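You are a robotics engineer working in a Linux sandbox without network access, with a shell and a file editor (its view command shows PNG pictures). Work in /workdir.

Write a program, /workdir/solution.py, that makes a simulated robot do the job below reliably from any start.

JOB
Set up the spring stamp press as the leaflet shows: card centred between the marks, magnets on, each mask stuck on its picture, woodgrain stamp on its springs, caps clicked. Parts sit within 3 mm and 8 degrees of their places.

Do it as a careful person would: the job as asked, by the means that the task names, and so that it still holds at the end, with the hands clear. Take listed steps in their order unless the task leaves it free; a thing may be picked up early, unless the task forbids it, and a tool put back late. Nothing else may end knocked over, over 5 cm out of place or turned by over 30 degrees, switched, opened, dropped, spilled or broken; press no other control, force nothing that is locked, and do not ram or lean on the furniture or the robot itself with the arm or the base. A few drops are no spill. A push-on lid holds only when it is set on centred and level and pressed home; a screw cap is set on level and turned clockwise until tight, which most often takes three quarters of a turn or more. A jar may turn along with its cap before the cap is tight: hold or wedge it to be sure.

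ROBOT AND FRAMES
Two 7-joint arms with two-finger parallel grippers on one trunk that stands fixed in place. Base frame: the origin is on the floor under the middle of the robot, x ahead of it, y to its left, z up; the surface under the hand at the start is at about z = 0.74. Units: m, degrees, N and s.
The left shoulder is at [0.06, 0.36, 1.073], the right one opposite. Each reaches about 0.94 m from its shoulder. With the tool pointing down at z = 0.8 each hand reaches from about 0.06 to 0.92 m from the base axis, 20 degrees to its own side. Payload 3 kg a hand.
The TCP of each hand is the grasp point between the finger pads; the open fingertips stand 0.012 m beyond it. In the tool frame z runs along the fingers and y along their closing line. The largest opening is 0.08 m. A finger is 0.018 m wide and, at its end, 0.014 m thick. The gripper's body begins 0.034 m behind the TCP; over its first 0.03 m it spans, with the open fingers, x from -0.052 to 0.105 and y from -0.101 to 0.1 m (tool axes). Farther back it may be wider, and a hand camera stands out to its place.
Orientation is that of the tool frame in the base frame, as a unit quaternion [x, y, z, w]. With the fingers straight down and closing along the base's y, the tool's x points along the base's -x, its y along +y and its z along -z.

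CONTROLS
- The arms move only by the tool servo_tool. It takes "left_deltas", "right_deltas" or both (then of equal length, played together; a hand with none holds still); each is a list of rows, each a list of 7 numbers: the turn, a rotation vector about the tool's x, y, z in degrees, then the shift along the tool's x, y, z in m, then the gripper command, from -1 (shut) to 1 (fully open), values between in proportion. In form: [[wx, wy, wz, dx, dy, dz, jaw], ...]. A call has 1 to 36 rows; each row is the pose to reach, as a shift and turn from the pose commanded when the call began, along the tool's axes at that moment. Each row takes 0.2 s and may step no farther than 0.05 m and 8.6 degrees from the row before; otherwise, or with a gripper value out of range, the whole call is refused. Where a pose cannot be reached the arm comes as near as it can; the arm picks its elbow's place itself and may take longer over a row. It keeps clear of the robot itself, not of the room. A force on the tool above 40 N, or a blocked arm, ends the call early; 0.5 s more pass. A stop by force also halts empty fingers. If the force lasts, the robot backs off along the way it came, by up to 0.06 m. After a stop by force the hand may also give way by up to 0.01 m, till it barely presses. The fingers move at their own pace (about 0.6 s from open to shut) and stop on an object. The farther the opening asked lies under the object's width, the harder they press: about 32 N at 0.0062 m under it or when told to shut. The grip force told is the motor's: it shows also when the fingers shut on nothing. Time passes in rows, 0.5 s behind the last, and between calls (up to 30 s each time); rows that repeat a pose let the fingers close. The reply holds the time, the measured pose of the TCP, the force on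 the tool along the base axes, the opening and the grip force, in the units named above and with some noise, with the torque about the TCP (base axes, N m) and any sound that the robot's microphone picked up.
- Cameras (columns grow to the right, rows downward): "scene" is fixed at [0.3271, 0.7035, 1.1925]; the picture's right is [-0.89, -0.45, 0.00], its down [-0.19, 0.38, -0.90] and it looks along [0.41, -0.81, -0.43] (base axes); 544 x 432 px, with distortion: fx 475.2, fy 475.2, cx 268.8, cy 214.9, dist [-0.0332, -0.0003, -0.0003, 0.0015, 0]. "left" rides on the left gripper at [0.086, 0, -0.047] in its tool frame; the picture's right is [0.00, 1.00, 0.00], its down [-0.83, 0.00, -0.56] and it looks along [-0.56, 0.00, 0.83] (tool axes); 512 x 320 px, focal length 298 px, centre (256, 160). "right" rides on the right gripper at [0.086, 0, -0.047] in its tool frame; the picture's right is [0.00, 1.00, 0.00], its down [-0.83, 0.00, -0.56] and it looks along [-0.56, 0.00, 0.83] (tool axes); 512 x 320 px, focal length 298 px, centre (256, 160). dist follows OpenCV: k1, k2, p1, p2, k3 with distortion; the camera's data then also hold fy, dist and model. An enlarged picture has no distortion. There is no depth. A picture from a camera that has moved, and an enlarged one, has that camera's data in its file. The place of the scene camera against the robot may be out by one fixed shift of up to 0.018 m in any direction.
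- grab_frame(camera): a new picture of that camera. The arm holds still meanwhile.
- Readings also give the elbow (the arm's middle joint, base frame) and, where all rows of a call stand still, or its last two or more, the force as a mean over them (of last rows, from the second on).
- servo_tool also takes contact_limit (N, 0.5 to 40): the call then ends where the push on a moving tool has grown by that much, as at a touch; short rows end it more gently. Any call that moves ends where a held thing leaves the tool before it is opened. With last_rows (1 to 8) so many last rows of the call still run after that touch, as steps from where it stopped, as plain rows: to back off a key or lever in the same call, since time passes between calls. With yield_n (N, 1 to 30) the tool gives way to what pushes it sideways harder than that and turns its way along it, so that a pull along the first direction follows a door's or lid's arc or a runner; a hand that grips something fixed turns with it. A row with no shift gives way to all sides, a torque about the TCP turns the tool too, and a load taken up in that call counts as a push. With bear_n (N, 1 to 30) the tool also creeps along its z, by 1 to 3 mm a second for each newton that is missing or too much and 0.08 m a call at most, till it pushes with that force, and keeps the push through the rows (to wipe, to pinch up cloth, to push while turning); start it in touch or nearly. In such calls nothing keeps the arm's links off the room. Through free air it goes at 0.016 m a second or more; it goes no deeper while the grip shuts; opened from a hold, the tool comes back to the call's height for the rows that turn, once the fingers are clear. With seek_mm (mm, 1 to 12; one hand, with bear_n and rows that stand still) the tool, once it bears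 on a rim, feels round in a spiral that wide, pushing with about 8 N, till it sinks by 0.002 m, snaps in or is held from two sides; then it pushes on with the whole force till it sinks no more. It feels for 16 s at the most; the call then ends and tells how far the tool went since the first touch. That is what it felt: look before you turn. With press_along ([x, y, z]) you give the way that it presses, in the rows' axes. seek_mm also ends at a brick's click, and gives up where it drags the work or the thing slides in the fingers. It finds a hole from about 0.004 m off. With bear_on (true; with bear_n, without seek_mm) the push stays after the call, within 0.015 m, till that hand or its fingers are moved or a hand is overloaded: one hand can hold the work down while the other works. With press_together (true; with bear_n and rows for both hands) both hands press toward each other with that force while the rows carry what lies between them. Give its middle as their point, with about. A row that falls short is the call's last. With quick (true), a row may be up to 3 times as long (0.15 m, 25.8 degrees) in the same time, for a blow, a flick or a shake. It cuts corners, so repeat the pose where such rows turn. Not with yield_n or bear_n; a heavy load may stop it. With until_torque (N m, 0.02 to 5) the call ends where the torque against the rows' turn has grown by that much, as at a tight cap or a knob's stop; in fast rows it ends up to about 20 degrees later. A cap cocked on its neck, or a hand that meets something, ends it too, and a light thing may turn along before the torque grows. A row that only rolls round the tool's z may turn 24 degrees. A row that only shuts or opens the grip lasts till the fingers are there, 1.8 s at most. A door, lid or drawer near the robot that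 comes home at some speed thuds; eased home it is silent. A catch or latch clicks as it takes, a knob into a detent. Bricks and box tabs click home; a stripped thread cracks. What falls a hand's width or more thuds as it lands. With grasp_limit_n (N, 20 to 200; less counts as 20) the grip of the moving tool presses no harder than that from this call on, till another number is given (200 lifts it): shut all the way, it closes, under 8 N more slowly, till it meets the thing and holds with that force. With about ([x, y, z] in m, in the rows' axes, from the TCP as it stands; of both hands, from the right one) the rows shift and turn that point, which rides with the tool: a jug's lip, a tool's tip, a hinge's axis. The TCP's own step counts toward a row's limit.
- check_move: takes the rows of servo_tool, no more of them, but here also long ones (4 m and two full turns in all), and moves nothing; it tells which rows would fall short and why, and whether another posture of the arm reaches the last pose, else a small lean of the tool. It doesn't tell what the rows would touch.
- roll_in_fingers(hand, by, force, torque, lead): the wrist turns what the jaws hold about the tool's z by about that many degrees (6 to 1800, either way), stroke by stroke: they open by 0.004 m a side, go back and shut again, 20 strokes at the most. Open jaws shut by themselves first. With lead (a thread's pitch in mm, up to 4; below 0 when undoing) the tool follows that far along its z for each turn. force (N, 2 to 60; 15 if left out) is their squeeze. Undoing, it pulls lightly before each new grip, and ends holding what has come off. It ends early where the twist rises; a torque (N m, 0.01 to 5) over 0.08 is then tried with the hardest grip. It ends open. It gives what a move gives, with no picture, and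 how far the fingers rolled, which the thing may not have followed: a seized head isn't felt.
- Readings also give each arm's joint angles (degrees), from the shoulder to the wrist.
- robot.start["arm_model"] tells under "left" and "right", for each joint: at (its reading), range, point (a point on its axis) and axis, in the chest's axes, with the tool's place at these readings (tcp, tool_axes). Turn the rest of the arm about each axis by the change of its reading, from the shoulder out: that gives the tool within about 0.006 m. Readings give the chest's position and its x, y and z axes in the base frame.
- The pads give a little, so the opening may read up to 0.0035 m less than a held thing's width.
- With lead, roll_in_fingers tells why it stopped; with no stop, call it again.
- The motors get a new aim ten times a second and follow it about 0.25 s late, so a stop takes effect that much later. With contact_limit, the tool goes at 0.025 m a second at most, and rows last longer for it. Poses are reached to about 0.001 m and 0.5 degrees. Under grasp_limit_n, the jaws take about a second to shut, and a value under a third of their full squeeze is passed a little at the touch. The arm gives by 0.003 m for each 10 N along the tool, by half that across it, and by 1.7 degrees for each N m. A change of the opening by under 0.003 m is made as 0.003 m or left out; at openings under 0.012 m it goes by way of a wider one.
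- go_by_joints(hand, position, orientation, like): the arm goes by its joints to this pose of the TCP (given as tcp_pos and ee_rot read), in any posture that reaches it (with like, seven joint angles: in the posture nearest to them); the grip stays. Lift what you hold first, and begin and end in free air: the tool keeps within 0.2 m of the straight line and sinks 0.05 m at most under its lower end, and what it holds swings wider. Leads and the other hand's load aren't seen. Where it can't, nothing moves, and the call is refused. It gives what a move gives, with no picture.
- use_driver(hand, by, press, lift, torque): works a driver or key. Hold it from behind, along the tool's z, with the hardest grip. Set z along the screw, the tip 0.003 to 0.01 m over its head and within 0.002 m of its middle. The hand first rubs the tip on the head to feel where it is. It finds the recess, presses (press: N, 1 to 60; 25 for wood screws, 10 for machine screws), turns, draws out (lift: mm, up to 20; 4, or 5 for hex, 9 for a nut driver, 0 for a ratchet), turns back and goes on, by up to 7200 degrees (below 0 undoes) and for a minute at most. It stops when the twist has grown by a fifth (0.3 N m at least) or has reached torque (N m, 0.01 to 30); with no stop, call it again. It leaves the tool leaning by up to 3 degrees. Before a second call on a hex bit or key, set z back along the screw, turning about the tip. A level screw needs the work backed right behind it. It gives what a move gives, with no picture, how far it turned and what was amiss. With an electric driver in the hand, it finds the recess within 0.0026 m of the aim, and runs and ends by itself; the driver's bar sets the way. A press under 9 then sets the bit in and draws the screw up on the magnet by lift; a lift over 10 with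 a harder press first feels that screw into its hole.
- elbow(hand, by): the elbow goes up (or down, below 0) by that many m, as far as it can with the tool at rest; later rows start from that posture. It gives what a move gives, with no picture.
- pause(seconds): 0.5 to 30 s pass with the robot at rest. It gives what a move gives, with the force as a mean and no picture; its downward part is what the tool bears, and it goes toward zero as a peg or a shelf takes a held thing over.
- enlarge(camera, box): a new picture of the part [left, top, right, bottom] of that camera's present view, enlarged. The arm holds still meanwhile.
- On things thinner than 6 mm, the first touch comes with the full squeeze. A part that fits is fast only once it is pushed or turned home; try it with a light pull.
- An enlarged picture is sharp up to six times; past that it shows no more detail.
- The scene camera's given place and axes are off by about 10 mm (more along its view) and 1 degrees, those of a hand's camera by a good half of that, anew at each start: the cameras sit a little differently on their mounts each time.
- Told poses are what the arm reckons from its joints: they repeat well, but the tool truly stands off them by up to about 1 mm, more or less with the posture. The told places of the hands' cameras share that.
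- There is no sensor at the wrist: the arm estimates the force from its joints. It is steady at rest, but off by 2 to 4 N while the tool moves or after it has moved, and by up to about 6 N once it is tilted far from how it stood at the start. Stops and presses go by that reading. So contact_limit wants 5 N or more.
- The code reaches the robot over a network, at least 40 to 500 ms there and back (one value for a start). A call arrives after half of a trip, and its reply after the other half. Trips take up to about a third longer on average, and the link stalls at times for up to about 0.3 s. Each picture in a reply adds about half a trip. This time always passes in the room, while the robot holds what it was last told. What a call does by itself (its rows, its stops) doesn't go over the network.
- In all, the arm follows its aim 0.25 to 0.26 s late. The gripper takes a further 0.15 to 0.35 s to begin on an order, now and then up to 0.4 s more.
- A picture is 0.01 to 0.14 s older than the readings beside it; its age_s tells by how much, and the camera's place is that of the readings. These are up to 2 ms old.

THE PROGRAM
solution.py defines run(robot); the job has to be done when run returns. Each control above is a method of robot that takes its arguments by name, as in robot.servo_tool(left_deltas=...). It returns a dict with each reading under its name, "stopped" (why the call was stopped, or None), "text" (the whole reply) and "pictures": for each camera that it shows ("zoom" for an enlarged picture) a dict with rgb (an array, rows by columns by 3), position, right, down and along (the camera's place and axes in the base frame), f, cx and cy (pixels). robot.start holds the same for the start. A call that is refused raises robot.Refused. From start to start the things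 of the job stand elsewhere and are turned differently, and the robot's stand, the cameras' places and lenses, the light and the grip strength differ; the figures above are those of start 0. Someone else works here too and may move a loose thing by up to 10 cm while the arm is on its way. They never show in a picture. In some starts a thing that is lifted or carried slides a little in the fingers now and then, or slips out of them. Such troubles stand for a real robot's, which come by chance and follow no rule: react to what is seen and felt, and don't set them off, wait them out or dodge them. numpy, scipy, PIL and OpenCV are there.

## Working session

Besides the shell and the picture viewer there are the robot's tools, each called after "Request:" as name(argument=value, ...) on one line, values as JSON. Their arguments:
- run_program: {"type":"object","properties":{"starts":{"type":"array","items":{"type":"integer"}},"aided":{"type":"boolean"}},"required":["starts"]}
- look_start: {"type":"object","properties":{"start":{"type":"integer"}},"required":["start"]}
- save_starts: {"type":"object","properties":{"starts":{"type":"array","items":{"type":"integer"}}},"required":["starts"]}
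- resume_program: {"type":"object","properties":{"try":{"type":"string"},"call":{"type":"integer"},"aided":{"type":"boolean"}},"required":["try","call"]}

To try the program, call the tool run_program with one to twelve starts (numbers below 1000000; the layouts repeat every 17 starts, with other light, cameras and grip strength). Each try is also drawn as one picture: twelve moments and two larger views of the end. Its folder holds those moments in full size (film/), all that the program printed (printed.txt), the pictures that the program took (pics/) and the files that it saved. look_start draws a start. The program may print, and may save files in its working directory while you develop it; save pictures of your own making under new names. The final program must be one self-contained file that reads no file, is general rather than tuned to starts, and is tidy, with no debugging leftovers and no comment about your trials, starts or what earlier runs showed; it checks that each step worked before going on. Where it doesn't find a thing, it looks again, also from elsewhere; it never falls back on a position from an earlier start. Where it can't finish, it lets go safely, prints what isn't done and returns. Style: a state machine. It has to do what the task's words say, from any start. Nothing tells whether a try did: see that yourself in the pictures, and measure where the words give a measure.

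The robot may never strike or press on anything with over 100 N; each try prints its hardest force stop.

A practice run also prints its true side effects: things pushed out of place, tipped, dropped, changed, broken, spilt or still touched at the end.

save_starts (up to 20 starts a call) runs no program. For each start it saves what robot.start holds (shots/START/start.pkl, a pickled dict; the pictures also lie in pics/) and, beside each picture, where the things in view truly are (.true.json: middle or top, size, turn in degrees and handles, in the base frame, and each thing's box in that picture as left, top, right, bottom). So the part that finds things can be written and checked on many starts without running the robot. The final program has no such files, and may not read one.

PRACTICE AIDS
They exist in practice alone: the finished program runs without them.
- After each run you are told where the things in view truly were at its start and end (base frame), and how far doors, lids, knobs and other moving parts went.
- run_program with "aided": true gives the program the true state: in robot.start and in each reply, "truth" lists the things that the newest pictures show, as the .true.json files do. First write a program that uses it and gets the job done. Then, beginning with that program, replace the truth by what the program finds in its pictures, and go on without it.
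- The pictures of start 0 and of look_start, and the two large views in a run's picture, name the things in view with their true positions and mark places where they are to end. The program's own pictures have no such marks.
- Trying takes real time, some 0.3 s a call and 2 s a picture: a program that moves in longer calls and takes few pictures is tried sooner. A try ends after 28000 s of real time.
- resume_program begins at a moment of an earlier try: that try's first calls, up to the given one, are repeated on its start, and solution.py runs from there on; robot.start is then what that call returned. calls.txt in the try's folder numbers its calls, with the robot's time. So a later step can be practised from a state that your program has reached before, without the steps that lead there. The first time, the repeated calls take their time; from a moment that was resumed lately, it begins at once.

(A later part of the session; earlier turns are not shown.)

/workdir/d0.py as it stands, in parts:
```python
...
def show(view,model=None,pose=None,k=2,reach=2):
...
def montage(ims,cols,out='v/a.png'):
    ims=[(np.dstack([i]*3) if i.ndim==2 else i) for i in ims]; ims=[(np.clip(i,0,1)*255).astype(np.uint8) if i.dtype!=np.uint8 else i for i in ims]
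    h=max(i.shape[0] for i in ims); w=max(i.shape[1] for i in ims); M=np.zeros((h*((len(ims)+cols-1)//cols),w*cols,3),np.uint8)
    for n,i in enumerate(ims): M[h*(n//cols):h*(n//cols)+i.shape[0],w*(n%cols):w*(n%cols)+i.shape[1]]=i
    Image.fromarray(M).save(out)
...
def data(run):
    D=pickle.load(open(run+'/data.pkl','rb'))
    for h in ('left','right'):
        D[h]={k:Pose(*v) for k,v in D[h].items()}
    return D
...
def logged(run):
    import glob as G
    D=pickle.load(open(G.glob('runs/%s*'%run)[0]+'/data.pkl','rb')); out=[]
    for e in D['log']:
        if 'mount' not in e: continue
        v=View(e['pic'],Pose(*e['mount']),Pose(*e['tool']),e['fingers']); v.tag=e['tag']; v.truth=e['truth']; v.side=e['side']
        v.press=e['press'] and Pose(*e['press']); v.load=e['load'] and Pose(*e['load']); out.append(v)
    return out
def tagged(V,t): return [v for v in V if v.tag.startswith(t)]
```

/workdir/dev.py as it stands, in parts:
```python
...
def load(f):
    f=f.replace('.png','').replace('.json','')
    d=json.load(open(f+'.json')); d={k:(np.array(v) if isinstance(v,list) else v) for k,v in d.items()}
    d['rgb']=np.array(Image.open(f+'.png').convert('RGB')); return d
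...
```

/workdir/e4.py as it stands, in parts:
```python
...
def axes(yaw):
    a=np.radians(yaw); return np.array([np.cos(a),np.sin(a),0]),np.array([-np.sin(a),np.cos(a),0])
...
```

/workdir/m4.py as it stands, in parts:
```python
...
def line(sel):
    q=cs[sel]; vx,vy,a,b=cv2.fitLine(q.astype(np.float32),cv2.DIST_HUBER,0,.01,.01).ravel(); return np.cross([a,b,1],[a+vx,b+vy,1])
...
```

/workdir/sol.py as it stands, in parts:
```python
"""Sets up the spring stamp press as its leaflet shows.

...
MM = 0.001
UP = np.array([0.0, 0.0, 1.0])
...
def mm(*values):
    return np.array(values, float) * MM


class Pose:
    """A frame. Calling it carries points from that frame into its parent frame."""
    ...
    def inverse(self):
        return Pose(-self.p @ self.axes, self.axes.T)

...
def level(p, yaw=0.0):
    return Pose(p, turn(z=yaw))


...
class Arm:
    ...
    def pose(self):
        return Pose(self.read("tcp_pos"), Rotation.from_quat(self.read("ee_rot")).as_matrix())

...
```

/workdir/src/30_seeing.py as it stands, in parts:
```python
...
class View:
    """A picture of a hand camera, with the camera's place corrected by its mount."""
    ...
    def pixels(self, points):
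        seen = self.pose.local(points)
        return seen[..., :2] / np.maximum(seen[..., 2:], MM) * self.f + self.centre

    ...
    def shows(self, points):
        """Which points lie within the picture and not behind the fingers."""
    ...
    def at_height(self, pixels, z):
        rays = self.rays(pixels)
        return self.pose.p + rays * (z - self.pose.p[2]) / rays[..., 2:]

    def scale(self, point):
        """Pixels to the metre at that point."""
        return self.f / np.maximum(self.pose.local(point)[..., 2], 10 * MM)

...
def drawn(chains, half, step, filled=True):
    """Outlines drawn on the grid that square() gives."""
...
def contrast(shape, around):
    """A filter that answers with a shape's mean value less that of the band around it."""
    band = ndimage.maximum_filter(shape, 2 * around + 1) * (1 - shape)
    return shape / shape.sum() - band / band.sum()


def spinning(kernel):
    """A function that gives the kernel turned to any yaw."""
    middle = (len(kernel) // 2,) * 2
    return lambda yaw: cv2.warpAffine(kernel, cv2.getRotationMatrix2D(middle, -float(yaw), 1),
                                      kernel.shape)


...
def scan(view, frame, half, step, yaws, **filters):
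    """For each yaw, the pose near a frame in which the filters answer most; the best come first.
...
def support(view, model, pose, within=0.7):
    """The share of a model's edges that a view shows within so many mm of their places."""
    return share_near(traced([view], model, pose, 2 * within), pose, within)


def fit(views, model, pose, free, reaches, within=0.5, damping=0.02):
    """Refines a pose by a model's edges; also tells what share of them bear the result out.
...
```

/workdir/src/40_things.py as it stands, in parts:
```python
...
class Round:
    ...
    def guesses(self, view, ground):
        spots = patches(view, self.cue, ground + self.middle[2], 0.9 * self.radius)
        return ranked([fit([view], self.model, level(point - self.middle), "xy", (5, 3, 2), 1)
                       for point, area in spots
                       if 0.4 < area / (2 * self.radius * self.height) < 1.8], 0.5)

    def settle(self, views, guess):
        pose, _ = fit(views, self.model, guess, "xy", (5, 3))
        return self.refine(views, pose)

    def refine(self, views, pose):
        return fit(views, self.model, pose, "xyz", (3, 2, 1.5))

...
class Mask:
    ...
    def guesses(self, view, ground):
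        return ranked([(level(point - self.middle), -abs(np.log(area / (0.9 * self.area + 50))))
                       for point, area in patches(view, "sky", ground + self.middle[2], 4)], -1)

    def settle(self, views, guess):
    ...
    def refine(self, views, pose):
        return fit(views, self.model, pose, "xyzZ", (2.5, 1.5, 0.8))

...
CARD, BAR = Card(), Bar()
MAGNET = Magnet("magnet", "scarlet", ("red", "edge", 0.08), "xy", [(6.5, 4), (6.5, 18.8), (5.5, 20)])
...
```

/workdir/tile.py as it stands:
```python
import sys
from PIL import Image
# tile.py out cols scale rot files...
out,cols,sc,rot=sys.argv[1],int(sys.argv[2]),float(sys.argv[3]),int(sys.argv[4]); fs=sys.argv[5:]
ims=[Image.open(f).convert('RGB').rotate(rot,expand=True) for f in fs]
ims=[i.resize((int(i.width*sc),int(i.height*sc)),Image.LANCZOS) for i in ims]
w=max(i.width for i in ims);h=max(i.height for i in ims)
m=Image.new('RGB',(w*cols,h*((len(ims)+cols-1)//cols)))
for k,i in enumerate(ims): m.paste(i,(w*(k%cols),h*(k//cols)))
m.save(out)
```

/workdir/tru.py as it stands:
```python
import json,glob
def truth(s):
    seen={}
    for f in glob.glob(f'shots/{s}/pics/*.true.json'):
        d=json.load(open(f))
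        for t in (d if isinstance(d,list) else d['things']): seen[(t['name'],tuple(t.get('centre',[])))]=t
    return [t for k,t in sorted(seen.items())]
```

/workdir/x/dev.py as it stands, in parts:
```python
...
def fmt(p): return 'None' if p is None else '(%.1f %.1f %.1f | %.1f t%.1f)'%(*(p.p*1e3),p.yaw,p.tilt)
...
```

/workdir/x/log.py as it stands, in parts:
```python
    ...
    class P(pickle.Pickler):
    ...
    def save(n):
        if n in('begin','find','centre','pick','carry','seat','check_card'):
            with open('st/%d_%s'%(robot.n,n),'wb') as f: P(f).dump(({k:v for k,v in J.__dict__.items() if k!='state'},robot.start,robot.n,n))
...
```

```bash
cd /workdir; ./L | cut -c1-170 | grep -v "  held conf\|find:\| pick (" | head -150
```

```text
== runs/039_start0
  46 #26     feel short 8.9  [-0.6, -0.4, 1.4]
  93 #52     feel short 8.3  [-1.1, 0.6, 1.4]
  94 #53 calibrate (660.2 38.8 755.4 | -93.2) (661.0 39.0 773.0 y-93.0 t0) [(755.4), (755.2)]
  94 #53 draw_nearer (660.2 38.8 755.4 | -93.2) (661.0 39.0 773.0 y-93.0 t0) [(755.4), (755.2)]
 140 #75   card (-1.7 3.6 1.0 | 3.4) press (659.7 38.9 755.4 | -93.2) -> centre
 146 #79     feel short 5.5  [-1.2, 2.2, -0.6]
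 155 #85   check (-0.5 -0.0 0.0 | 0.4) err(-1.3 0.3 -0.1 y0.2) card (-0.5 -0.0 1.0 | 0.4) press (659.7 38.9 755.4 | -93.2) -> begin
 186 #103   held (1.5 -0.4 -2.9 | 0.0 t0.2) err(0.4 1.8 -4.5) op 0.0121 conf (0.5 1.4 0.0 | 0.1) 0.60
 190 #106     feel short 0.3  [0.3, -1.6, -0.8]
 209 #118   check (2.7 -0.3 0.0 | 0.0) err(-1.0 -0.1 -0.8) card (-0.3 -0.3 1.0 | 0.4) press (660.3 39.5 755.2 | -93.0) -> pick
 222 #127     conf (2.0 -3.1 0.0 | -0.1) 0.58
 222 #127   held (0.4 0.3 -0.3 | -0.1 t0.2) err(-0.0 0.2 -1.0) op 0.0121 conf (2.0 -3.1 0.0 | -0.1) 0.58
 225 #129     feel short 0.6  [1.0, 0.6, 0.8]
 238 #137   card (1.2 -2.1 1.0 | 0.5) press (657.3 38.0 755.2 | -92.9) -> centre
 244 #141     feel short 6.5  [1.3, -2.3, 1.6]
 266 #155   check (0.8 -1.5 0.0 | 0.0) err(-0.7 0.3 -0.8) card (-0.6 0.1 1.0 | -0.1) press (657.8 38.8 755.2 | -92.9) -> begin
 283 #167   held (-0.0 -0.6 -0.3 | -0.1 t0.2) err(0.4 0.3 -1.8) op 0.0121 conf (1.0 0.4 0.0 | -0.1) 0.64
 286 #169     feel short 0.9  [0.6, -0.5, 1.4]
 300 #179   check (0.7 0.2 0.0 | -0.0) err(-0.6 -0.4 -0.8) card (-0.3 0.3 1.0 | -0.2) press (657.2 38.5 755.2 | -92.9) -> begin
 318 #190   held (0.0 -0.2 0.4 | -0.1 t0.1) err(0.2 1.2 -1.2) op 0.0134 conf (1.0 1.1 0.0 | 0.1) 0.70
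 326 #193     feel short 0.3  [-0.3, -1.0, 2.0]
 339 #203   check (0.9 0.6 0.0 | 0.0) err(0.0 0.1 -0.8) card (-0.3 0.4 1.0 | -0.1) press (657.6 38.1 755.2 | -92.9) -> begin
 362 #219   held (0.1 -0.2 0.2 | -0.1 t0.2) err(0.1 0.0 -1.2 t0/1) op 0.0134 conf (-0.1 0.5 0.0 | -0.0) 0.82
 369 #222     feel short 0.6  [-0.8, -0.7, -0.6]
 382 #232   check (0.6 0.3 0.0 | 0.0) err(-0.2 -0.1 -0.8) card (-0.3 0.3 1.0 | -0.1) press (657.4 38.5 755.2 | -92.9) -> begin
 410 #252   held (-0.3 0.0 0.0 | 0.7 t0.1) err(0.0 1.0 -2.0 y1.2) op 0.0293 conf (0.5 0.8 0.0 | 0.0) 0.66
 416 #254     feel short 0.7  [-1.3, 1.8, 0.0]
 429 #264   check (0.6 0.7 -1.0 | -0.1 t0.2) err(-1.0 0.6 -2.0 y-0.0) card (-0.4 0.6 1.0 | -0.2) press (657.4 38.3 755.2 | -92.9) -> begin
 447 #275   held (-0.1 -0.1 -1.2 | 0.1 t0.1) err(0.2 0.4 -0.9) op 0.0172 conf (0.6 0.8 0.0 | 0.1) 0.66
 453 #278     feel short 11.2  [1.5, -0.9, 1.2]
 456 #279     feel short 20.0 snap [1.9, -1.1, 1.1]
 467 #287   check (0.7 0.0 1.9 | -0.0) err(-0.7 -0.7 1.1) card (-0.6 0.6 1.0 | -0.1) press (657.4 38.0 755.2 | -92.9) -> begin
 484 #298   held (-0.1 -0.4 0.1 | 0.1 t0.2) err(-0.1 0.4 -0.6) op 0.0172 conf (0.3 0.7 0.0 | -0.1) 0.60
 490 #300     feel short 11.4  [0.2, -2.7, 0.3]
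 492 #301     feel short 20.5 snap [0.5, -2.6, -1.2]
 503 #309   check (0.0 0.1 0.8 | -0.0) err(-1.2 -0.1 -0.0) card (-0.6 0.7 1.0 | -0.1) press (657.6 37.8 755.2 | -92.9) -> finish
== runs/039_start2
  54 #26     feel short 8.5  [-1.1, 0.7, 0.7]
 109 #52     feel short 9.0  [1.3, -0.1, 0.9]
 110 #53 calibrate (705.2 -6.2 757.1 | -91.8) (705.0 -5.0 773.0 y-92.0 t0) [(757.1), (755.5)]
 110 #53 draw_nearer (705.2 -6.2 757.1 | -91.8) (705.0 -5.0 773.0 y-92.0 t0) [(757.1), (755.5)]
 120 #58 !! pick:card Trouble('the card is no longer where it was')
 128 #62   check None None card None press (705.1 -6.0 757.1 | -91.8) -> find
 140 #69 !! pick:card Trouble('the card is no longer where it was')
 148 #73   check None None card None press (705.1 -6.2 757.1 | -91.8) -> find
 160 #80 !! pick:card Trouble('the card is no longer where it was')
 168 #84   check None None card None press (704.9 -6.2 757.1 | -91.8) -> finish
== runs/039_start3
  58 #26     feel short 8.6  [0.3, 0.5, -1.3]
 117 #52     feel short 8.3  [-1.0, -0.6, 1.4]
 119 #53 calibrate (660.1 22.0 755.2 | -95.8) (660.0 22.0 773.0 y-96.0 t0) [(755.2), (755.5)]
 119 #53 draw_nearer (660.1 22.0 755.2 | -95.8) (660.0 22.0 773.0 y-96.0 t0) [(755.2), (755.5)]
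 185 #87   check None None card None press (659.7 22.0 755.2 | -95.8) -> find
 256 #124   card (-143.5 -3.1 1.0 | 5.5) press (659.9 21.8 755.2 | -95.8) -> centre
 260 #126     conf (-0.4 -0.6 0.0 | 0.2) 0.56
 297 #139   check None None card None press (651.1 -113.3 755.2 | -92.4) -> find
 361 #164   check None None card None press (650.9 -113.5 755.2 | -92.5) -> find
 424 #191   check None None card None press (651.1 -113.5 755.2 | -92.5) -> finish
== runs/039_start5
  44 #26     feel short 8.6  [-0.6, 1.1, 1.0]
  90 #52     feel short 8.4  [-0.7, -0.1, 1.0]
  91 #53 calibrate (666.4 46.0 756.0 | -88.5) (666.0 47.0 773.0 y-88.0 t0) [(756.0), (755.6)]
  91 #53 draw_nearer (666.4 46.0 756.0 | -88.5) (666.0 47.0 773.0 y-88.0 t0) [(756.0), (755.6)]
 133 #74   check None None card None press (666.4 46.4 756.0 | -88.5) -> find
 141 #80     STOP stopped in row 3 (left hand): the force on the tool passed its limit at 40 N (the readings are from after the stop); the commanded pose is now the measu
 141 #80 !! pick:card Trouble('the left arm was stopped: stopped in row 3 (left hand): the force on the tool passed its limit at 40 N (the readings are from after the sto
 147 #84   card (0.5 8.4 1.0 | 4.0) press (666.2 46.5 756.0 | -88.5) -> centre
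 153 #88     feel short 5.9  [1.7, 1.6, 2.2]
 161 #94   check (-0.5 0.8 0.0 | 0.6) err(0.2 -0.3 0.5 y0.1) card (-0.5 0.8 1.0 | 0.6) press (666.4 46.2 756.0 | -88.5) -> begin
 193 #112   held (1.2 -0.4 -3.4 | -0.1 t0.3) err(1.0 -0.2 -4.2) op 0.012 conf (0.5 0.7 0.0 | 0.2) 0.72
 197 #115     feel short 0.1  [0.1, 0.5, -0.3]
 210 #125   check (0.7 -0.2 0.0 | 0.0) err(0.3 -0.6 -0.4) card (0.2 0.6 1.0 | 0.6) press (666.8 46.5 755.6 | -88.3) -> begin
 226 #137     conf (-0.5 0.1 0.0 | -0.0) 0.55
 226 #137   held (0.0 0.0 0.4 | -0.1 t0.1) err(0.6 0.0 0.1 t0/1) op 0.0122 conf (-0.5 0.1 0.0 | -0.0) 0.55
 230 #140     feel short 0.5  [-1.2, 2.0, 0.3]
 243 #150   check (0.4 0.5 0.0 | 0.0) err(0.4 -0.4 -0.4) card (0.2 0.7 1.0 | 0.6) press (666.6 46.6 755.6 | -88.3) -> begin
 262 #163   held (-0.2 0.3 0.0 | 0.0 t0.1) err(0.2 0.6 -0.1) op 0.0132 conf (0.4 0.8 0.0 | 0.1) 0.71
 270 #167     feel short 0.7  [0.1, -0.2, 0.9]
 283 #177   check (0.7 1.5 0.0 | 0.0) err(0.8 -0.2 -0.4) card (0.2 0.7 1.0 | 0.6) press (666.3 46.6 755.6 | -88.3) -> begin
 301 #188   held (0.3 -0.3 0.5 | -0.2 t0.1) err(0.9 0.6 0.4) op 0.0137 conf (-0.3 0.4 0.0 | 0.1) 0.89
 309 #192     feel short 0.8  [1.0, -0.4, 1.4]
 319 #200   check (-0.8 -0.4 0.0 | -0.0) err(0.1 0.2 -0.4) card (-0.0 0.8 1.0 | 0.6) press (666.5 46.3 755.6 | -88.3) -> begin
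 340 #215     STOP stopped in row 15 (right hand): the force on the tool passed its limit at 44 N (the readings are from after the stop); the commanded pose is now the me
 353 #224   check None None card (0.0 0.8 1.0 | 0.6) press (666.7 46.5 755.6 | -88.3) -> find
 377 #241     STOP stopped in row 15 (right hand): the force on the tool passed its limit at 40 N (the readings are from after the stop); the commanded pose is now the me
 390 #251   check None None card (0.2 0.7 1.0 | 0.6) press (666.6 46.4 755.6 | -88.3) -> find
 414 #268     STOP stopped in row 15 (right hand): the force on the tool passed its limit at 40 N (the readings are from after the stop); the commanded pose is now the me
 426 #277   check None None card (-0.1 1.0 1.0 | 0.6) press (666.7 46.3 755.6 | -88.3) -> finish
== runs/039_start8
  44 #26     feel short 8.8  [-2.1, 1.3, -0.7]
  89 #52     feel short 7.8  [1.5, 0.4, 0.3]
  90 #53 calibrate (753.5 24.4 755.9 | -90.6) (753.0 24.0 773.0 y-91.0 t0) [(755.9), (755.4)]
 102 #57     feel short 2.1  [7.5, -0.1, -1.7]
 106 #61 draw_nearer (714.0 26.9 755.9 | -90.2) (714.0 26.0 773.0 y-90.0 t0) [(755.9), (755.4)]
 151 #84   check None None card None press (714.4 26.8 755.9 | -90.1) -> find
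 159 #90     STOP stopped in row 3 (left hand): the force on the tool passed its limit at 40 N (the readings are from after the stop); the commanded pose is now the measu
 159 #90 !! pick:card Trouble('the left arm was stopped: stopped in row 3 (left hand): the force on the tool passed its limit at 40 N (the readings are from after the sto
 165 #94   check None None card None press (714.3 27.1 755.9 | -90.2) -> find
 174 #101 !! pick:card Trouble('the left arm fell short')
 181 #106   check None None card None press (714.4 26.8 755.9 | -90.2) -> find
 188 #112     STOP stopped in row 3 (left hand): the force on the tool passed its limit at 40 N (the readings are from after the stop); the commanded pose is now the meas
 188 #112 !! pick:card Trouble('the left arm was stopped: stopped in row 3 (left hand): the force on the tool passed its limit at 40 N (the readings are from after the st
== runs/039_start9
  44 #26     feel short 9.2  [0.3, -1.5, -0.9]
  88 #52     feel short 7.6  [-0.8, -1.4, 2.1]
  90 #53 calibrate (715.2 -116.7 755.9 | -89.2) (716.0 -116.0 773.0 y-89.0 t0) [(755.9), (754.9)]
 101 #57     feel short 4.2  [8.5, 3.4, 2.2]
 106 #62 draw_nearer (677.0 -114.1 755.9 | -88.3) (678.0 -113.0 773.0 y-88.0 t0) [(755.9), (754.9)]
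 149 #83   card (-0.9 2.9 1.0 | 3.9) press (676.9 -114.3 755.9 | -88.3) -> centre
 155 #87     feel short 5.5  [-0.9, 0.5, 3.1]
 164 #93   check (0.5 0.5 0.0 | 0.7) err(-1.2 -0.7 0.4 y0.4) card (0.5 0.5 1.0 | 0.7) press (677.3 -114.2 755.9 | -88.3) -> begin
 188 #107   held (0.0 -0.5 0.3 | -0.1 t0.3) err(-0.0 1.3 -1.6) op 0.0122 conf (0.6 0.1 0.0 | 0.1) 0.60
 192 #110     feel short 0.8  [0.0, 0.4, 0.8]
 207 #120   check (2.1 -0.4 0.0 | 0.0) err(-0.9 0.8 -1.1) card (1.0 0.6 1.0 | 0.6) press (677.7 -112.7 754.9 | -88.3) -> pick
 219 #128     conf (0.1 0.4 0.0 | 0.5) 0.55
 219 #128   held (0.1 -0.3 -0.5 | 0.0 t0.1) err(-0.3 0.5 -1.3) op 0.012 conf (0.1 0.4 0.0 | 0.5) 0.55
 222 #131     feel short 0.8  [-0.3, 0.2, -0.4]
 234 #139   card (1.0 2.5 1.0 | 0.8) press (676.0 -112.8 754.9 | -87.9) -> centre
 241 #144     feel short 6.3  [-0.9, 0.6, 1.1]
 258 #156   check (-0.7 0.9 0.0 | 0.0) err(-0.4 0.9 -1.1) card (-0.2 0.2 1.0 | -0.0) press (676.3 -112.8 754.9 | -87.9) -> begin
 273 #167   held (0.1 0.1 -0.5 | -0.0 t0.4) err(0.1 1.0 -1.9) op 0.012 conf (0.3 -0.5 0.0 | -0.1) 0.67
 276 #169     feel short 0.7  [-0.7, -1.5, 0.5]
 286 #177   check (0.2 -0.7 0.0 | -0.0) err(-0.3 -0.2 -1.1) card (-0.4 0.5 1.0 | 0.0) press (675.8 -113.0 754.9 | -87.9) -> begin
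 304 #189   held (0.0 -0.1 0.4 | 0.1 t0.2) err(-0.4 0.3 -0.2) op 0.0136 conf (0.1 0.1 0.0 | 0.0) 0.70
 312 #193     feel short 1.1  [0.8, 1.5, 1.9]
 326 #203   check (0.0 0.2 0.0 | 0.0) err(-0.0 0.7 -1.1) card (-0.1 0.2 1.0 | 0.1) press (675.8 -113.0 754.9 | -87.9) -> begin
 345 #217   held (0.1 -0.0 0.4 | 0.2 t0.2) err(-0.6 0.6 -0.4 t0/1) op 0.0134 conf (-0.0 -0.2 0.0 | 0.0) 0.89
 352 #220     feel short 0.9  [0.7, 0.4, 0.1]
 365 #230   check (-0.5 0.1 0.0 | -0.0) err(0.2 0.9 -1.1) card (-0.2 0.2 1.0 | 0.0) press (676.0 -113.1 754.9 | -87.9) -> begin
 403 #257     conf (-0.6 -0.0 0.0 | 0.1) 0.60
 403 #257   held (-0.1 -0.5 -0.2 | -0.2 t0.3) err(0.0 0.2 0.1 y-0.7) op 0.0288 conf (-0.6 -0.0 0.0 | 0.1) 0.60
 409 #259     feel short 0.8  [0.9, -1.4, 1.1]
 421 #267   check (-1.2 0.9 -0.5 | -0.1 t0.2) err(0.8 0.7 -1.8 y-0.1) card (-0.6 0.6 1.0 | 0.0) press (675.9 -113.5 754.9 | -87.9) -> begin
 438 #277     STOP stopped in row 13 (right hand): the held thing left the tool; the commanded pose is now the measured one
 438 #277 !! carry:far cap Trouble('the right arm was stopped: stopped in row 13 (right hand): the held thing left the tool; the commanded pose is now the measured one')
 444 #283   check None None card (-0.7 0.5 1.0 | -0.0) press (675.8 -113.1 754.9 | -87.9) -> find
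 462 #297   held (-0.3 -0.2 -0.2 | 0.1 t0.2) err(-0.5 1.7 -1.9) op 0.0172 conf (0.5 0.1 0.0 | 0.1) 0.69
 468 #299     feel short 11.3  [2.8, -1.6, 0.2]
 470 #300     feel short 19.8 snap [2.2, -0.4, 0.3]
 488 #312   check (-0.1 -0.4 1.7 | -0.0) err(-0.6 0.6 0.6) card (-0.7 0.3 1.0 | 0.0) press (675.9 -113.1 754.9 | -87.9) -> begin
 542 #352   check None None card (-0.8 0.3 1.0 | 0.0) press (675.9 -113.2 754.9 | -87.9) -> find
 548 #357 !! pick:near cap Trouble('the near cap is no longer where it was')
 562 #367   check None None card (-0.3 0.3 1.0 | -0.1) press (675.9 -112.9 754.9 | -87.9) -> find
 569 #372 !! pick:near cap Trouble('the near cap is no longer where it was')
 580 #380   check None None card (-0.4 0.6 1.0 | -0.0) press (675.8 -113.2 754.9 | -87.9) -> finish
```

```bash
cd /workdir
cat d0.py; ./L 039 | grep -A400 start3 | grep "card" | head -8 | cut -c1-150; ./L 039 | grep -A10 start2 | grep find: | cut -c1-150
```

```text
from sol import *
import sol,pickle,time,json,glob
from PIL import Image
from dev import load
from tru import truth
np.set_printoptions(precision=4,suppress=True,linewidth=200)
def show(view,model=None,pose=None,k=2,reach=2):
    im=cv2.resize((view.rgb*255).astype(np.uint8),None,fx=k,fy=k,interpolation=cv2.INTER_CUBIC)
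    for m,p in ([(model,pose)] if callable(model) else model or []):
        if p is None: continue
        for part in m(view,p):
            t=Trace(view,p,reach*MM,*part)
            for e in view.pixels(p(part[0])):
                e=np.clip((e+.5)*k-.5,-5000,5000); cv2.line(im,tuple(np.round(e[0]*16).astype(int)),tuple(np.round(e[1]*16).astype(int)),(255,0,255),1,cv2.LINE_AA,4)
            for q in t.found: cv2.circle(im,tuple(np.round(((q+.5)*k-.5)*16).astype(int)),16,(0,255,0),-1,cv2.LINE_AA,4)
    return im
def montage(ims,cols,out='v/a.png'):
    ims=[(np.dstack([i]*3) if i.ndim==2 else i) for i in ims]; ims=[(np.clip(i,0,1)*255).astype(np.uint8) if i.dtype!=np.uint8 else i for i in ims]
    h=max(i.shape[0] for i in ims); w=max(i.shape[1] for i in ims); M=np.zeros((h*((len(ims)+cols-1)//cols),w*cols,3),np.uint8)
    for n,i in enumerate(ims): M[h*(n//cols):h*(n//cols)+i.shape[0],w*(n%cols):w*(n%cols)+i.shape[1]]=i
    Image.fromarray(M).save(out)
def fmt(p): return 'None' if p is None else '(%.1f %.1f %.1f | %.1f t%.1f)'%(*(p.p*1e3),p.yaw,p.tilt)
def data(run):
    D=pickle.load(open(run+'/data.pkl','rb'))
    for h in ('left','right'):
        D[h]={k:Pose(*v) for k,v in D[h].items()}
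    return D
def views(D,tag,side=None):
    return [View(e['pic'],D[e['side']]['mount']) for e in D['log'] if e['tag'].startswith(tag) and side in (None,e['side'])]
def runs(): return sorted(set(f[:-9] for f in glob.glob('runs/009*/data.pkl')+glob.glob('runs/010*/data.pkl')),key=lambda r:int(r.split('start')[1]))
def logged(run):
    import glob as G
    D=pickle.load(open(G.glob('runs/%s*'%run)[0]+'/data.pkl','rb')); out=[]
    for e in D['log']:
        if 'mount' not in e: continue
        v=View(e['pic'],Pose(*e['mount']),Pose(*e['tool']),e['fingers']); v.tag=e['tag']; v.truth=e['truth']; v.side=e['side']
        v.press=e['press'] and Pose(*e['press']); v.load=e['load'] and Pose(*e['load']); out.append(v)
    return out
def tagged(V,t): return [v for v in V if v.tag.startswith(t)]
 174 #81 !! find:card Trouble('it is nowhere to be seen')
 185 #87   check None None card None press (659.7 22.0 755.2 | -95.8) -> find
 248 #120 !! find:card Trouble('it is nowhere to be seen')
 256 #124   card (-143.5 -3.1 1.0 | 5.5) press (659.9 21.8 755.2 | -95.8) -> centre
 297 #139   check None None card None press (651.1 -113.3 755.2 | -92.4) -> find
 310 #146 find:card (626.1 217.4 764.8 | -115.9) err(-0.9 0.4 0.3 y0.1)
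 361 #164   check None None card None press (650.9 -113.5 755.2 | -92.5) -> find
 372 #171 find:card (649.0 214.6 765.0 | -116.7) err(-1.0 -0.4 0.5 y-0.7)
 114 #56 find:card (591.1 162.4 767.7 | -98.3) err(0.1 0.4 3.2 y-0.3)
 134 #67 find:card (590.6 161.3 768.1 | -98.2) err(-0.4 -0.7 3.6 y-0.2)
```

```bash
cd /workdir; cat > t20.py <<'P'
from d0 import *
V=logged('039_start3'); F=tagged(V,'find:card'); print(len(F))
V2=logged('039_start2'); P=tagged(V2,'pick:card'); F2=tagged(V2,'find:card')
V5=logged('039_start5'); C=tagged(V5,'check_card')
V8=logged('039_start8'); C8=tagged(V8,'check_card')
def tp(v,n='card panel'):
    t=[t for t in v.truth if n in t['name']]
    return level(np.array(t[0]['centre'])+UP*.0005,t[0]['yaw']) if t else None
ims=[show(v,CARD.model,tp(v),k=1) for v in (F[0],F[1],F2[1],P[0],C[0],C8[0])]
for v in (F[0],F[1],F2[1],P[0],C[0],C8[0]): print(tp(v) and support(v,CARD.model,tp(v),1.5))
montage(ims,3)
P
python3 t20.py
```

```text
39
1.0
1.0
0.8333333333333334
0.7567567567567568
1.0
1.0
```

View /workdir/v/a.png

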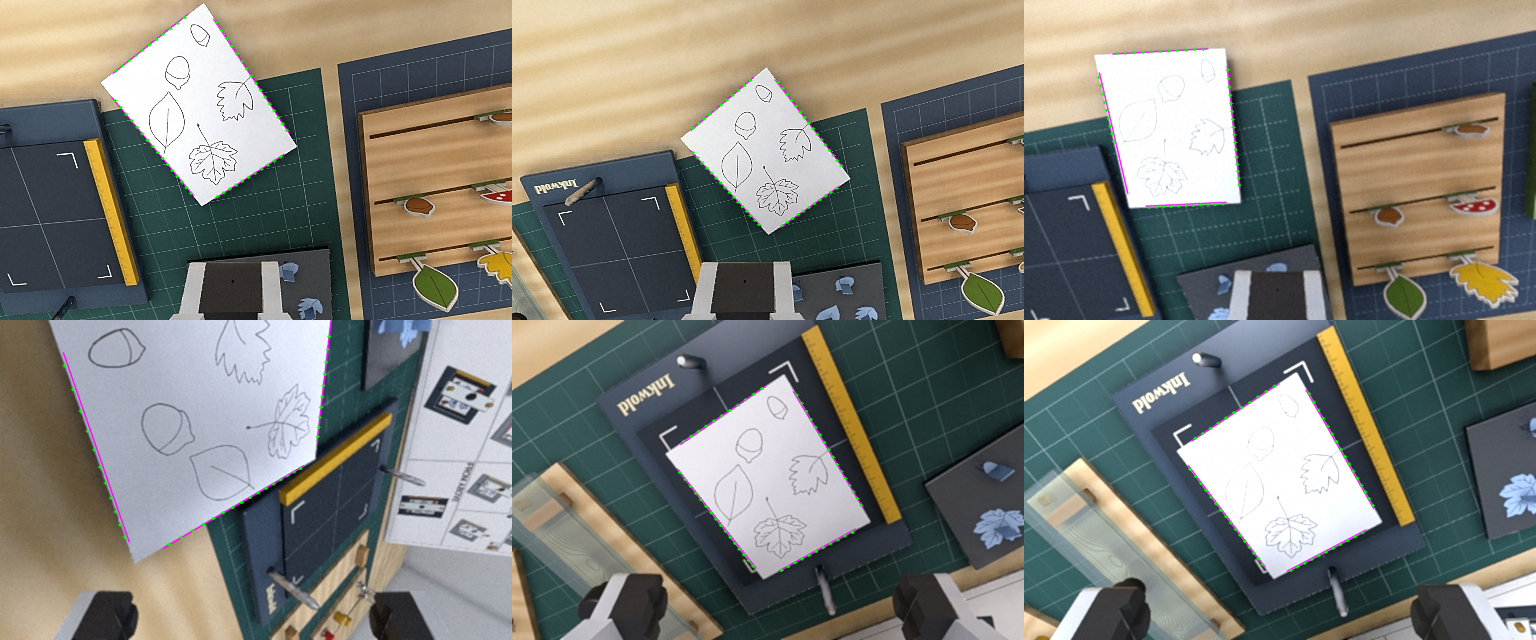

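```bash
cd /workdir; cat >> t20.py <<'P'
for v in (C[0],C8[0]):
    T=v.press*level(mm(0,0,1)); print('true',fmt(T.inverse()*tp(v)))
    kernel = contrast(drawn([CARD.OUTLINE], 104 * MM, 2 * MM), 4)
    g = scan(v, T, 0.14, 2 * MM, range(-30, 31, 3), paper=spinning(kernel))[0]; print('guess',fmt(T.inverse()*g))
    for fr in ('xyZ','xyzZ'):
        p,s=fit([v],CARD.model,g,fr,(4,2,1)); print(fr,fmt(T.inverse()*p),s)
f,_=CARD.settle([F2[1]],tp(F2[1])); print(fmt(f),_, fmt(tp(F2[1])))
p,s=CARD.refine([F2[1],P[0]],f); print(fmt(p),s,support(P[0],CARD.model,p),support(P[0],CARD.model,p,1.5))
p,s=fit([P[0]],CARD.model,f,'xyzZ',(6,4,2)); print(fmt(p),s)
p,s=fit([P[0],F2[1]],CARD.model,f,'xyzXYZ',(6,4,2)); print(fmt(p),s)
print(P[0].pose.p, [ (fmt(Pose(v.told.inverse().p)*Pose()) and fmt(v.told.inverse()*v.pose)) for v in (V2[0],P[0])])
P
python3 t20.py | tail -n +8
```

```text
true (0.5 8.8 -0.5 | 4.5 t0.0)
guess (-0.0 8.0 0.0 | 3.0 t0.0)
xyZ (0.3 8.5 0.0 | 3.9 t0.0) 0.5185185185185185
xyzZ (0.4 8.3 1.7 | 3.9 t0.0) 1.0
true (1.0 7.6 -0.4 | 4.2 t0.0)
guess (0.0 8.0 0.0 | 3.0 t0.0)
xyZ (0.4 7.4 0.0 | 4.2 t0.0) 0.5370370370370371
xyzZ (0.5 7.3 2.0 | 4.3 t0.0) 1.0
(591.1 162.4 767.7 | -98.3 t0.0) 1.0 (591.0 162.0 764.5 | -98.0 t0.0)
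(591.0 161.9 764.5 | -98.3 t0.0) 0.5824175824175825 0.7027027027027027 0.8108108108108109
(590.0 162.7 765.1 | -98.3 t0.0) 1.0
(590.7 161.4 763.0 | -98.1 t2.2) 0.6483516483516484
[0.5051 0.2316 0.8724] ['(0.0 0.0 0.0 | 0.0 t0.0)', '(0.2 -2.7 -2.8 | 0.3 t0.7)']
```

```bash
cd /workdir
grep -n "^21[3-5]\|^ 21[3-5]" runs/039_start5/calls.txt | cut -c1-400; ls runs/039_start5 runs/039_start5/film | head -40 | tr '\n' ' '; ./L 039 | grep -A200 start5 | grep "stamp bar" | head -3 | cut -c1-140
cat > t21.py <<'P'
from d0 import *
V5=logged('039_start5'); B=[v for v in V5 if v.tag.endswith('stamp bar')]
print([v.tag for v in B][:8])
V0=logged('039_start0'); m0=tagged(V0,'carry:far magnet')[0]; m5=tagged(V5,'carry:far magnet')[0]; m1=tagged(V5,'carry:near magnet')[0]
ims=[show(v,k=1) for v in B[:3]]
for v in (m0,m5,m1):
    im=show(v,MAGNET.model,v.tool*v.load,k=4); c=(v.pixels((v.tool*v.load)(MAGNET.middle))*4).astype(int); ims.append(im[max(0,min(c[1]-160,960)):][:320,c[0]-256:c[0]+256])
montage(ims,3)
P
python3 t21.py
```

```text
213:213 336.6 s servo_tool
214:214 336.6 s grab_frame
215:215 340.4 s servo_tool
runs/039_start5: calls.txt data.pkl film film.png log.txt pics printed.txt solution.py st times.txt  runs/039_start5/film: 00_0s.png 01_30s.png 02_53s.png 03_86s.png 04_112s.png 05_133s.png 06_169s.png 07_199s.png 08_250s.png 09_310s.png 10_366s.png 11_432s.png  340 #215 !! find:stamp bar Trouble('the right arm was stopped: stopped in row 15 (right hand): the force on the tool passed its limit at 44
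 377 #241 !! find:stamp bar Trouble('the right arm was stopped: stopped in row 15 (right hand): the force on the tool passed its limit at 40
 414 #268 !! find:stamp bar Trouble('the right arm was stopped: stopped in row 15 (right hand): the force on the tool passed its limit at 40
['find:stamp bar', 'find:stamp bar', 'find:stamp bar', 'find:stamp bar', 'find:stamp bar', 'find:stamp bar', 'find:stamp bar', 'check_card:stamp bar']
```

View /workdir/v/a.png

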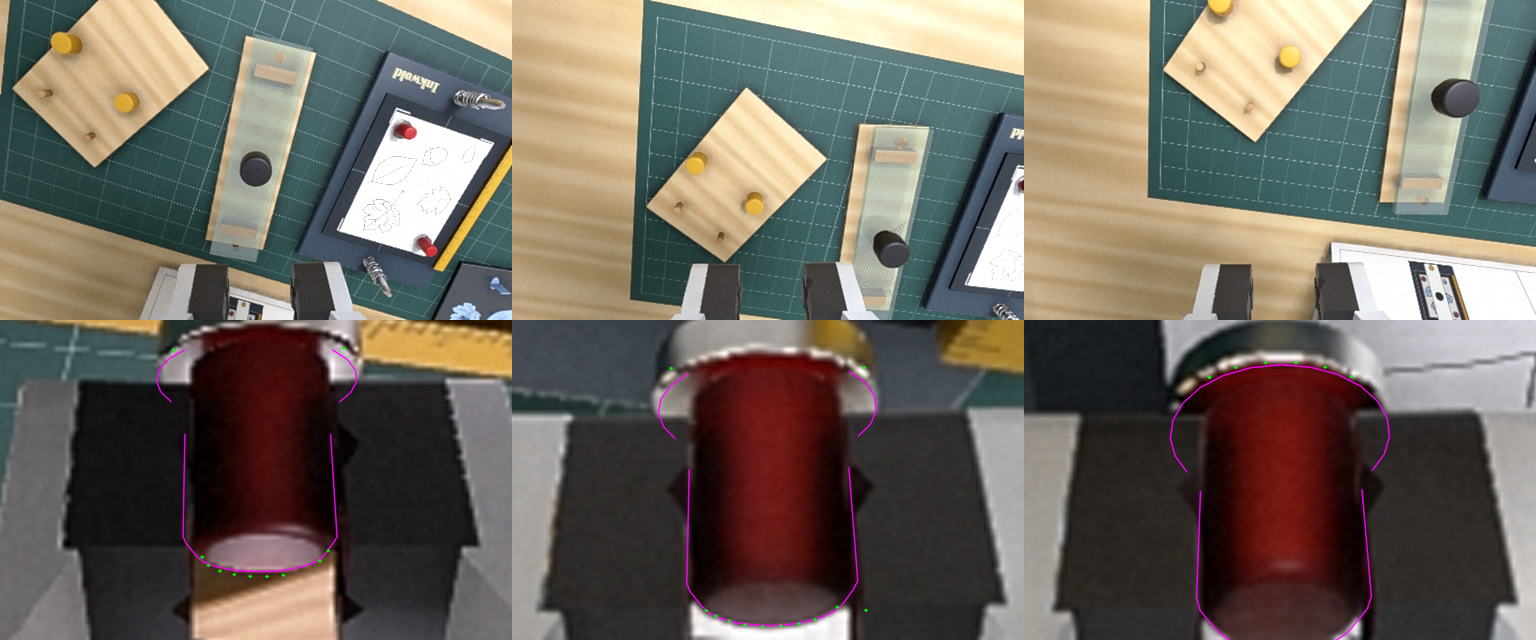

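```bash
cd /workdir; cat > t22.py <<'P'
from d0 import *
V=logged('039_start3'); F=tagged(V,'find:card')
for v in F[:2]:
    step=3*MM; kernel = contrast(drawn([CARD.OUTLINE], 105 * MM, step), 4)
    near = level(v.at_height(v.centre, .748 + 12 * MM))
    f = scan(v, near, 0.3, step, range(0, 180, 4), paper=spinning(kernel))[0]; print(fmt(f), [ (fmt(p),s) for p,s in [CARD.settle([v],f)]])
V5=logged('039_start5'); B=[v for v in V5 if v.tag.endswith('stamp bar')]
for v in B[:8]: print(v.tag,fmt(v.tool),v.tool.axes[:,2].round(2),[fmt(p) for p in BAR.guesses(v,.748)])
D=pickle.load(open('runs/039_start5/data.pkl','rb')); c=D['clutter']; print(len(c), c[c[:,2]>.93].min(0) if (c[:,2]>.93).any() else 0)
P
python3 t22.py; python3 tile.py v/a.png 2 1 0 runs/039_start5/film/09_310s.png runs/039_start5/film/10_366s.png; python3 -c "
from PIL import Image; i=Image.open('/workdir/v/a.png'); print(i.size); i.thumbnail((1100,600)); i.save('/workdir/v/a.png')"
```

```text
(582.8 212.3 760.0 | 112.0 t0.0) [('(583.1 214.1 764.4 | -67.6 t0.0)', np.float64(1.0))]
(585.4 213.7 760.0 | 112.0 t0.0) [('(582.8 214.0 764.9 | -67.6 t0.0)', np.float64(1.0))]
find:stamp bar (669.0 -131.5 974.8 | -159.3 t165.1) [-0.24 -0.09 -0.97] ['(693.2 -122.0 759.3 | 97.7 t0.6)']
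find:stamp bar (614.6 -255.6 956.0 | -169.3 t164.9) [-0.26 -0.05 -0.97] ['(694.6 -120.0 756.9 | 97.5 t0.6)']
find:stamp bar (755.1 -254.4 955.0 | -171.1 t164.8) [-0.26 -0.04 -0.96] ['(692.9 -120.7 758.3 | 97.4 t0.6)']
find:stamp bar (455.5 -256.8 954.0 | -165.5 t165.2) [-0.25 -0.06 -0.97] []
find:stamp bar (619.1 -13.4 955.3 | -148.0 t165.2) [-0.22 -0.14 -0.97] ['(694.4 -122.9 757.7 | 98.0 t1.2)']
find:stamp bar (724.3 -28.7 947.5 | -153.4 t175.0) [-0.08 -0.04 -1.  ] ['(692.5 -120.9 756.4 | 32.5 t5.2)']
find:stamp bar (461.0 -16.4 955.2 | -139.8 t165.0) [-0.2  -0.17 -0.97] ['(696.7 -122.4 758.1 | 116.4 t3.9)']
check_card:stamp bar (661.4 42.5 914.1 | -146.2 t165.3) [-0.21 -0.14 -0.97] ['(690.1 -114.5 765.2 | 110.2 t18.1)']
6993 0
(1280, 400)
```

View /workdir/v/a.png

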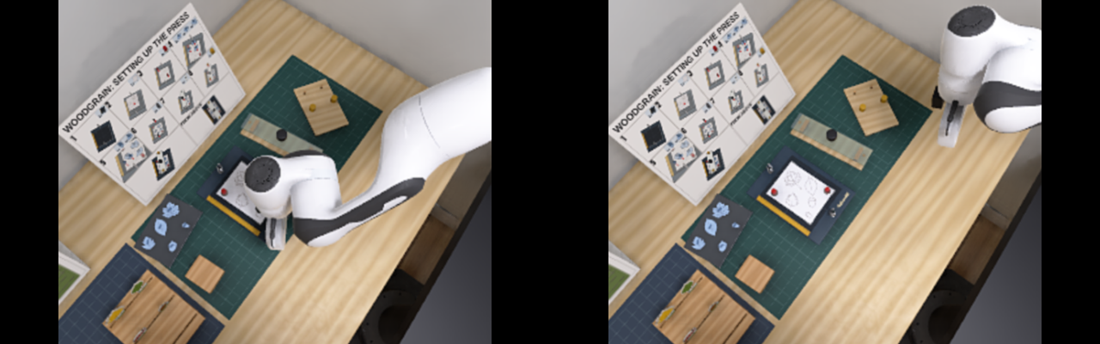

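```bash
cd /workdir; ls shots | tr '\n' ' '; cat > t23.py <<'P'
from d0 import *
ims=[]
for s in (5,9,2,8):
    st=pickle.load(open('shots/%d/start.pkl'%s,'rb')); p=st['pictures']['scene']; v=View(p,Pose()); im=(v.rgb*255).astype(np.uint8).copy()
    T=[t for t in truth(s) if 'stamp press' in t['name']][0]['centre']
    for y in (-.4,-.5,-.6,-.7,-.8):
        a,b=v.pixels(np.array([[.3,y,.74],[1.,y,.74]])).astype(int); cv2.line(im,tuple(a),tuple(b),(255,0,0) if y!=-.6 else (0,0,255),1)
    cv2.putText(im,'%d press y %.2f'%(s,T[1]),(5,20),0,.6,(255,0,0),2); ims.append(im[:260])
montage(ims,2)
P
python3 t23.py
```

```text
0 1 10 11 12 13 14 15 16 2 3 4 5 6 7 8 9 
```

View /workdir/v/a.png

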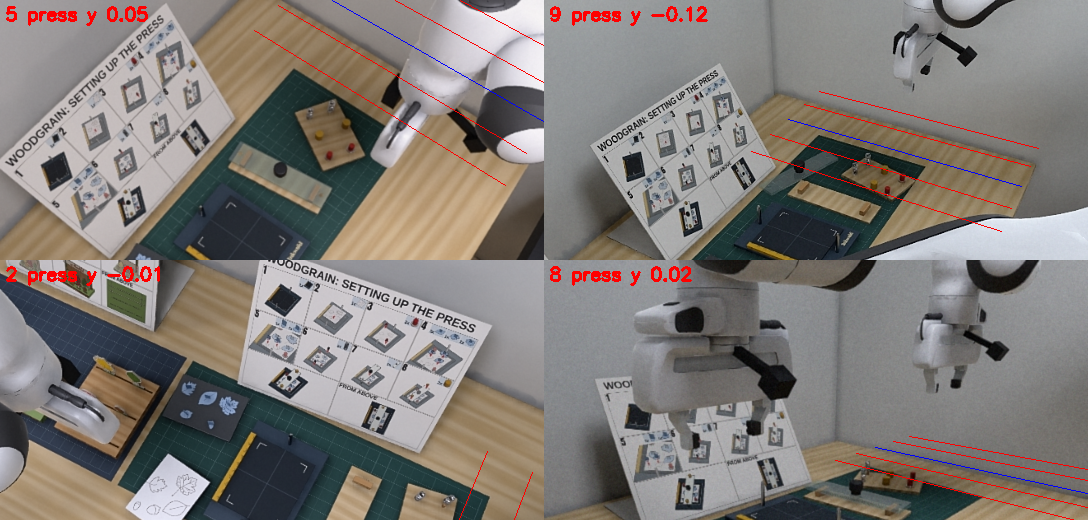

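```bash
cd /workdir; cat > t24.py <<'P'
from d0 import *
print([round([t for t in truth(s) if 'stamp press' in t['name']][0]['centre'][1],2) for s in range(17)])
V=logged('039_start9'); ims=[]
c=np.array([.750,-.207,.749])
for v in V:
    if v.tag.endswith('near cap') and v.shows(c[None])[0] and v.scale(c)>1200:
        px=v.pixels(c); h=int(v.scale(c)*.025); im=cv2.getRectSubPix((v.rgb*255).astype(np.uint8),(2*h,2*h),tuple(px)); ims.append(cv2.resize(im,(220,220),interpolation=cv2.INTER_CUBIC)); T=[t for t in v.truth if 'cap' in t['name']]
print(len(ims),T[-1])
montage(ims[:5],5)
P
python3 t24.py
```

```text
[0.04, -0.01, -0.01, 0.02, -0.07, 0.05, -0.06, 0.02, 0.02, -0.12, 0.04, -0.06, 0.01, 0.02, -0.02, 0.04, 0.04]
7 {'name': 'yellow post cap', 'centre': [0.75, -0.207, 0.749], 'size': [0.018, 0.018, 0.018], 'yaw': 77.0, 'tilt': 89, 'foot_top_z': [0.736, 0.761]}
```

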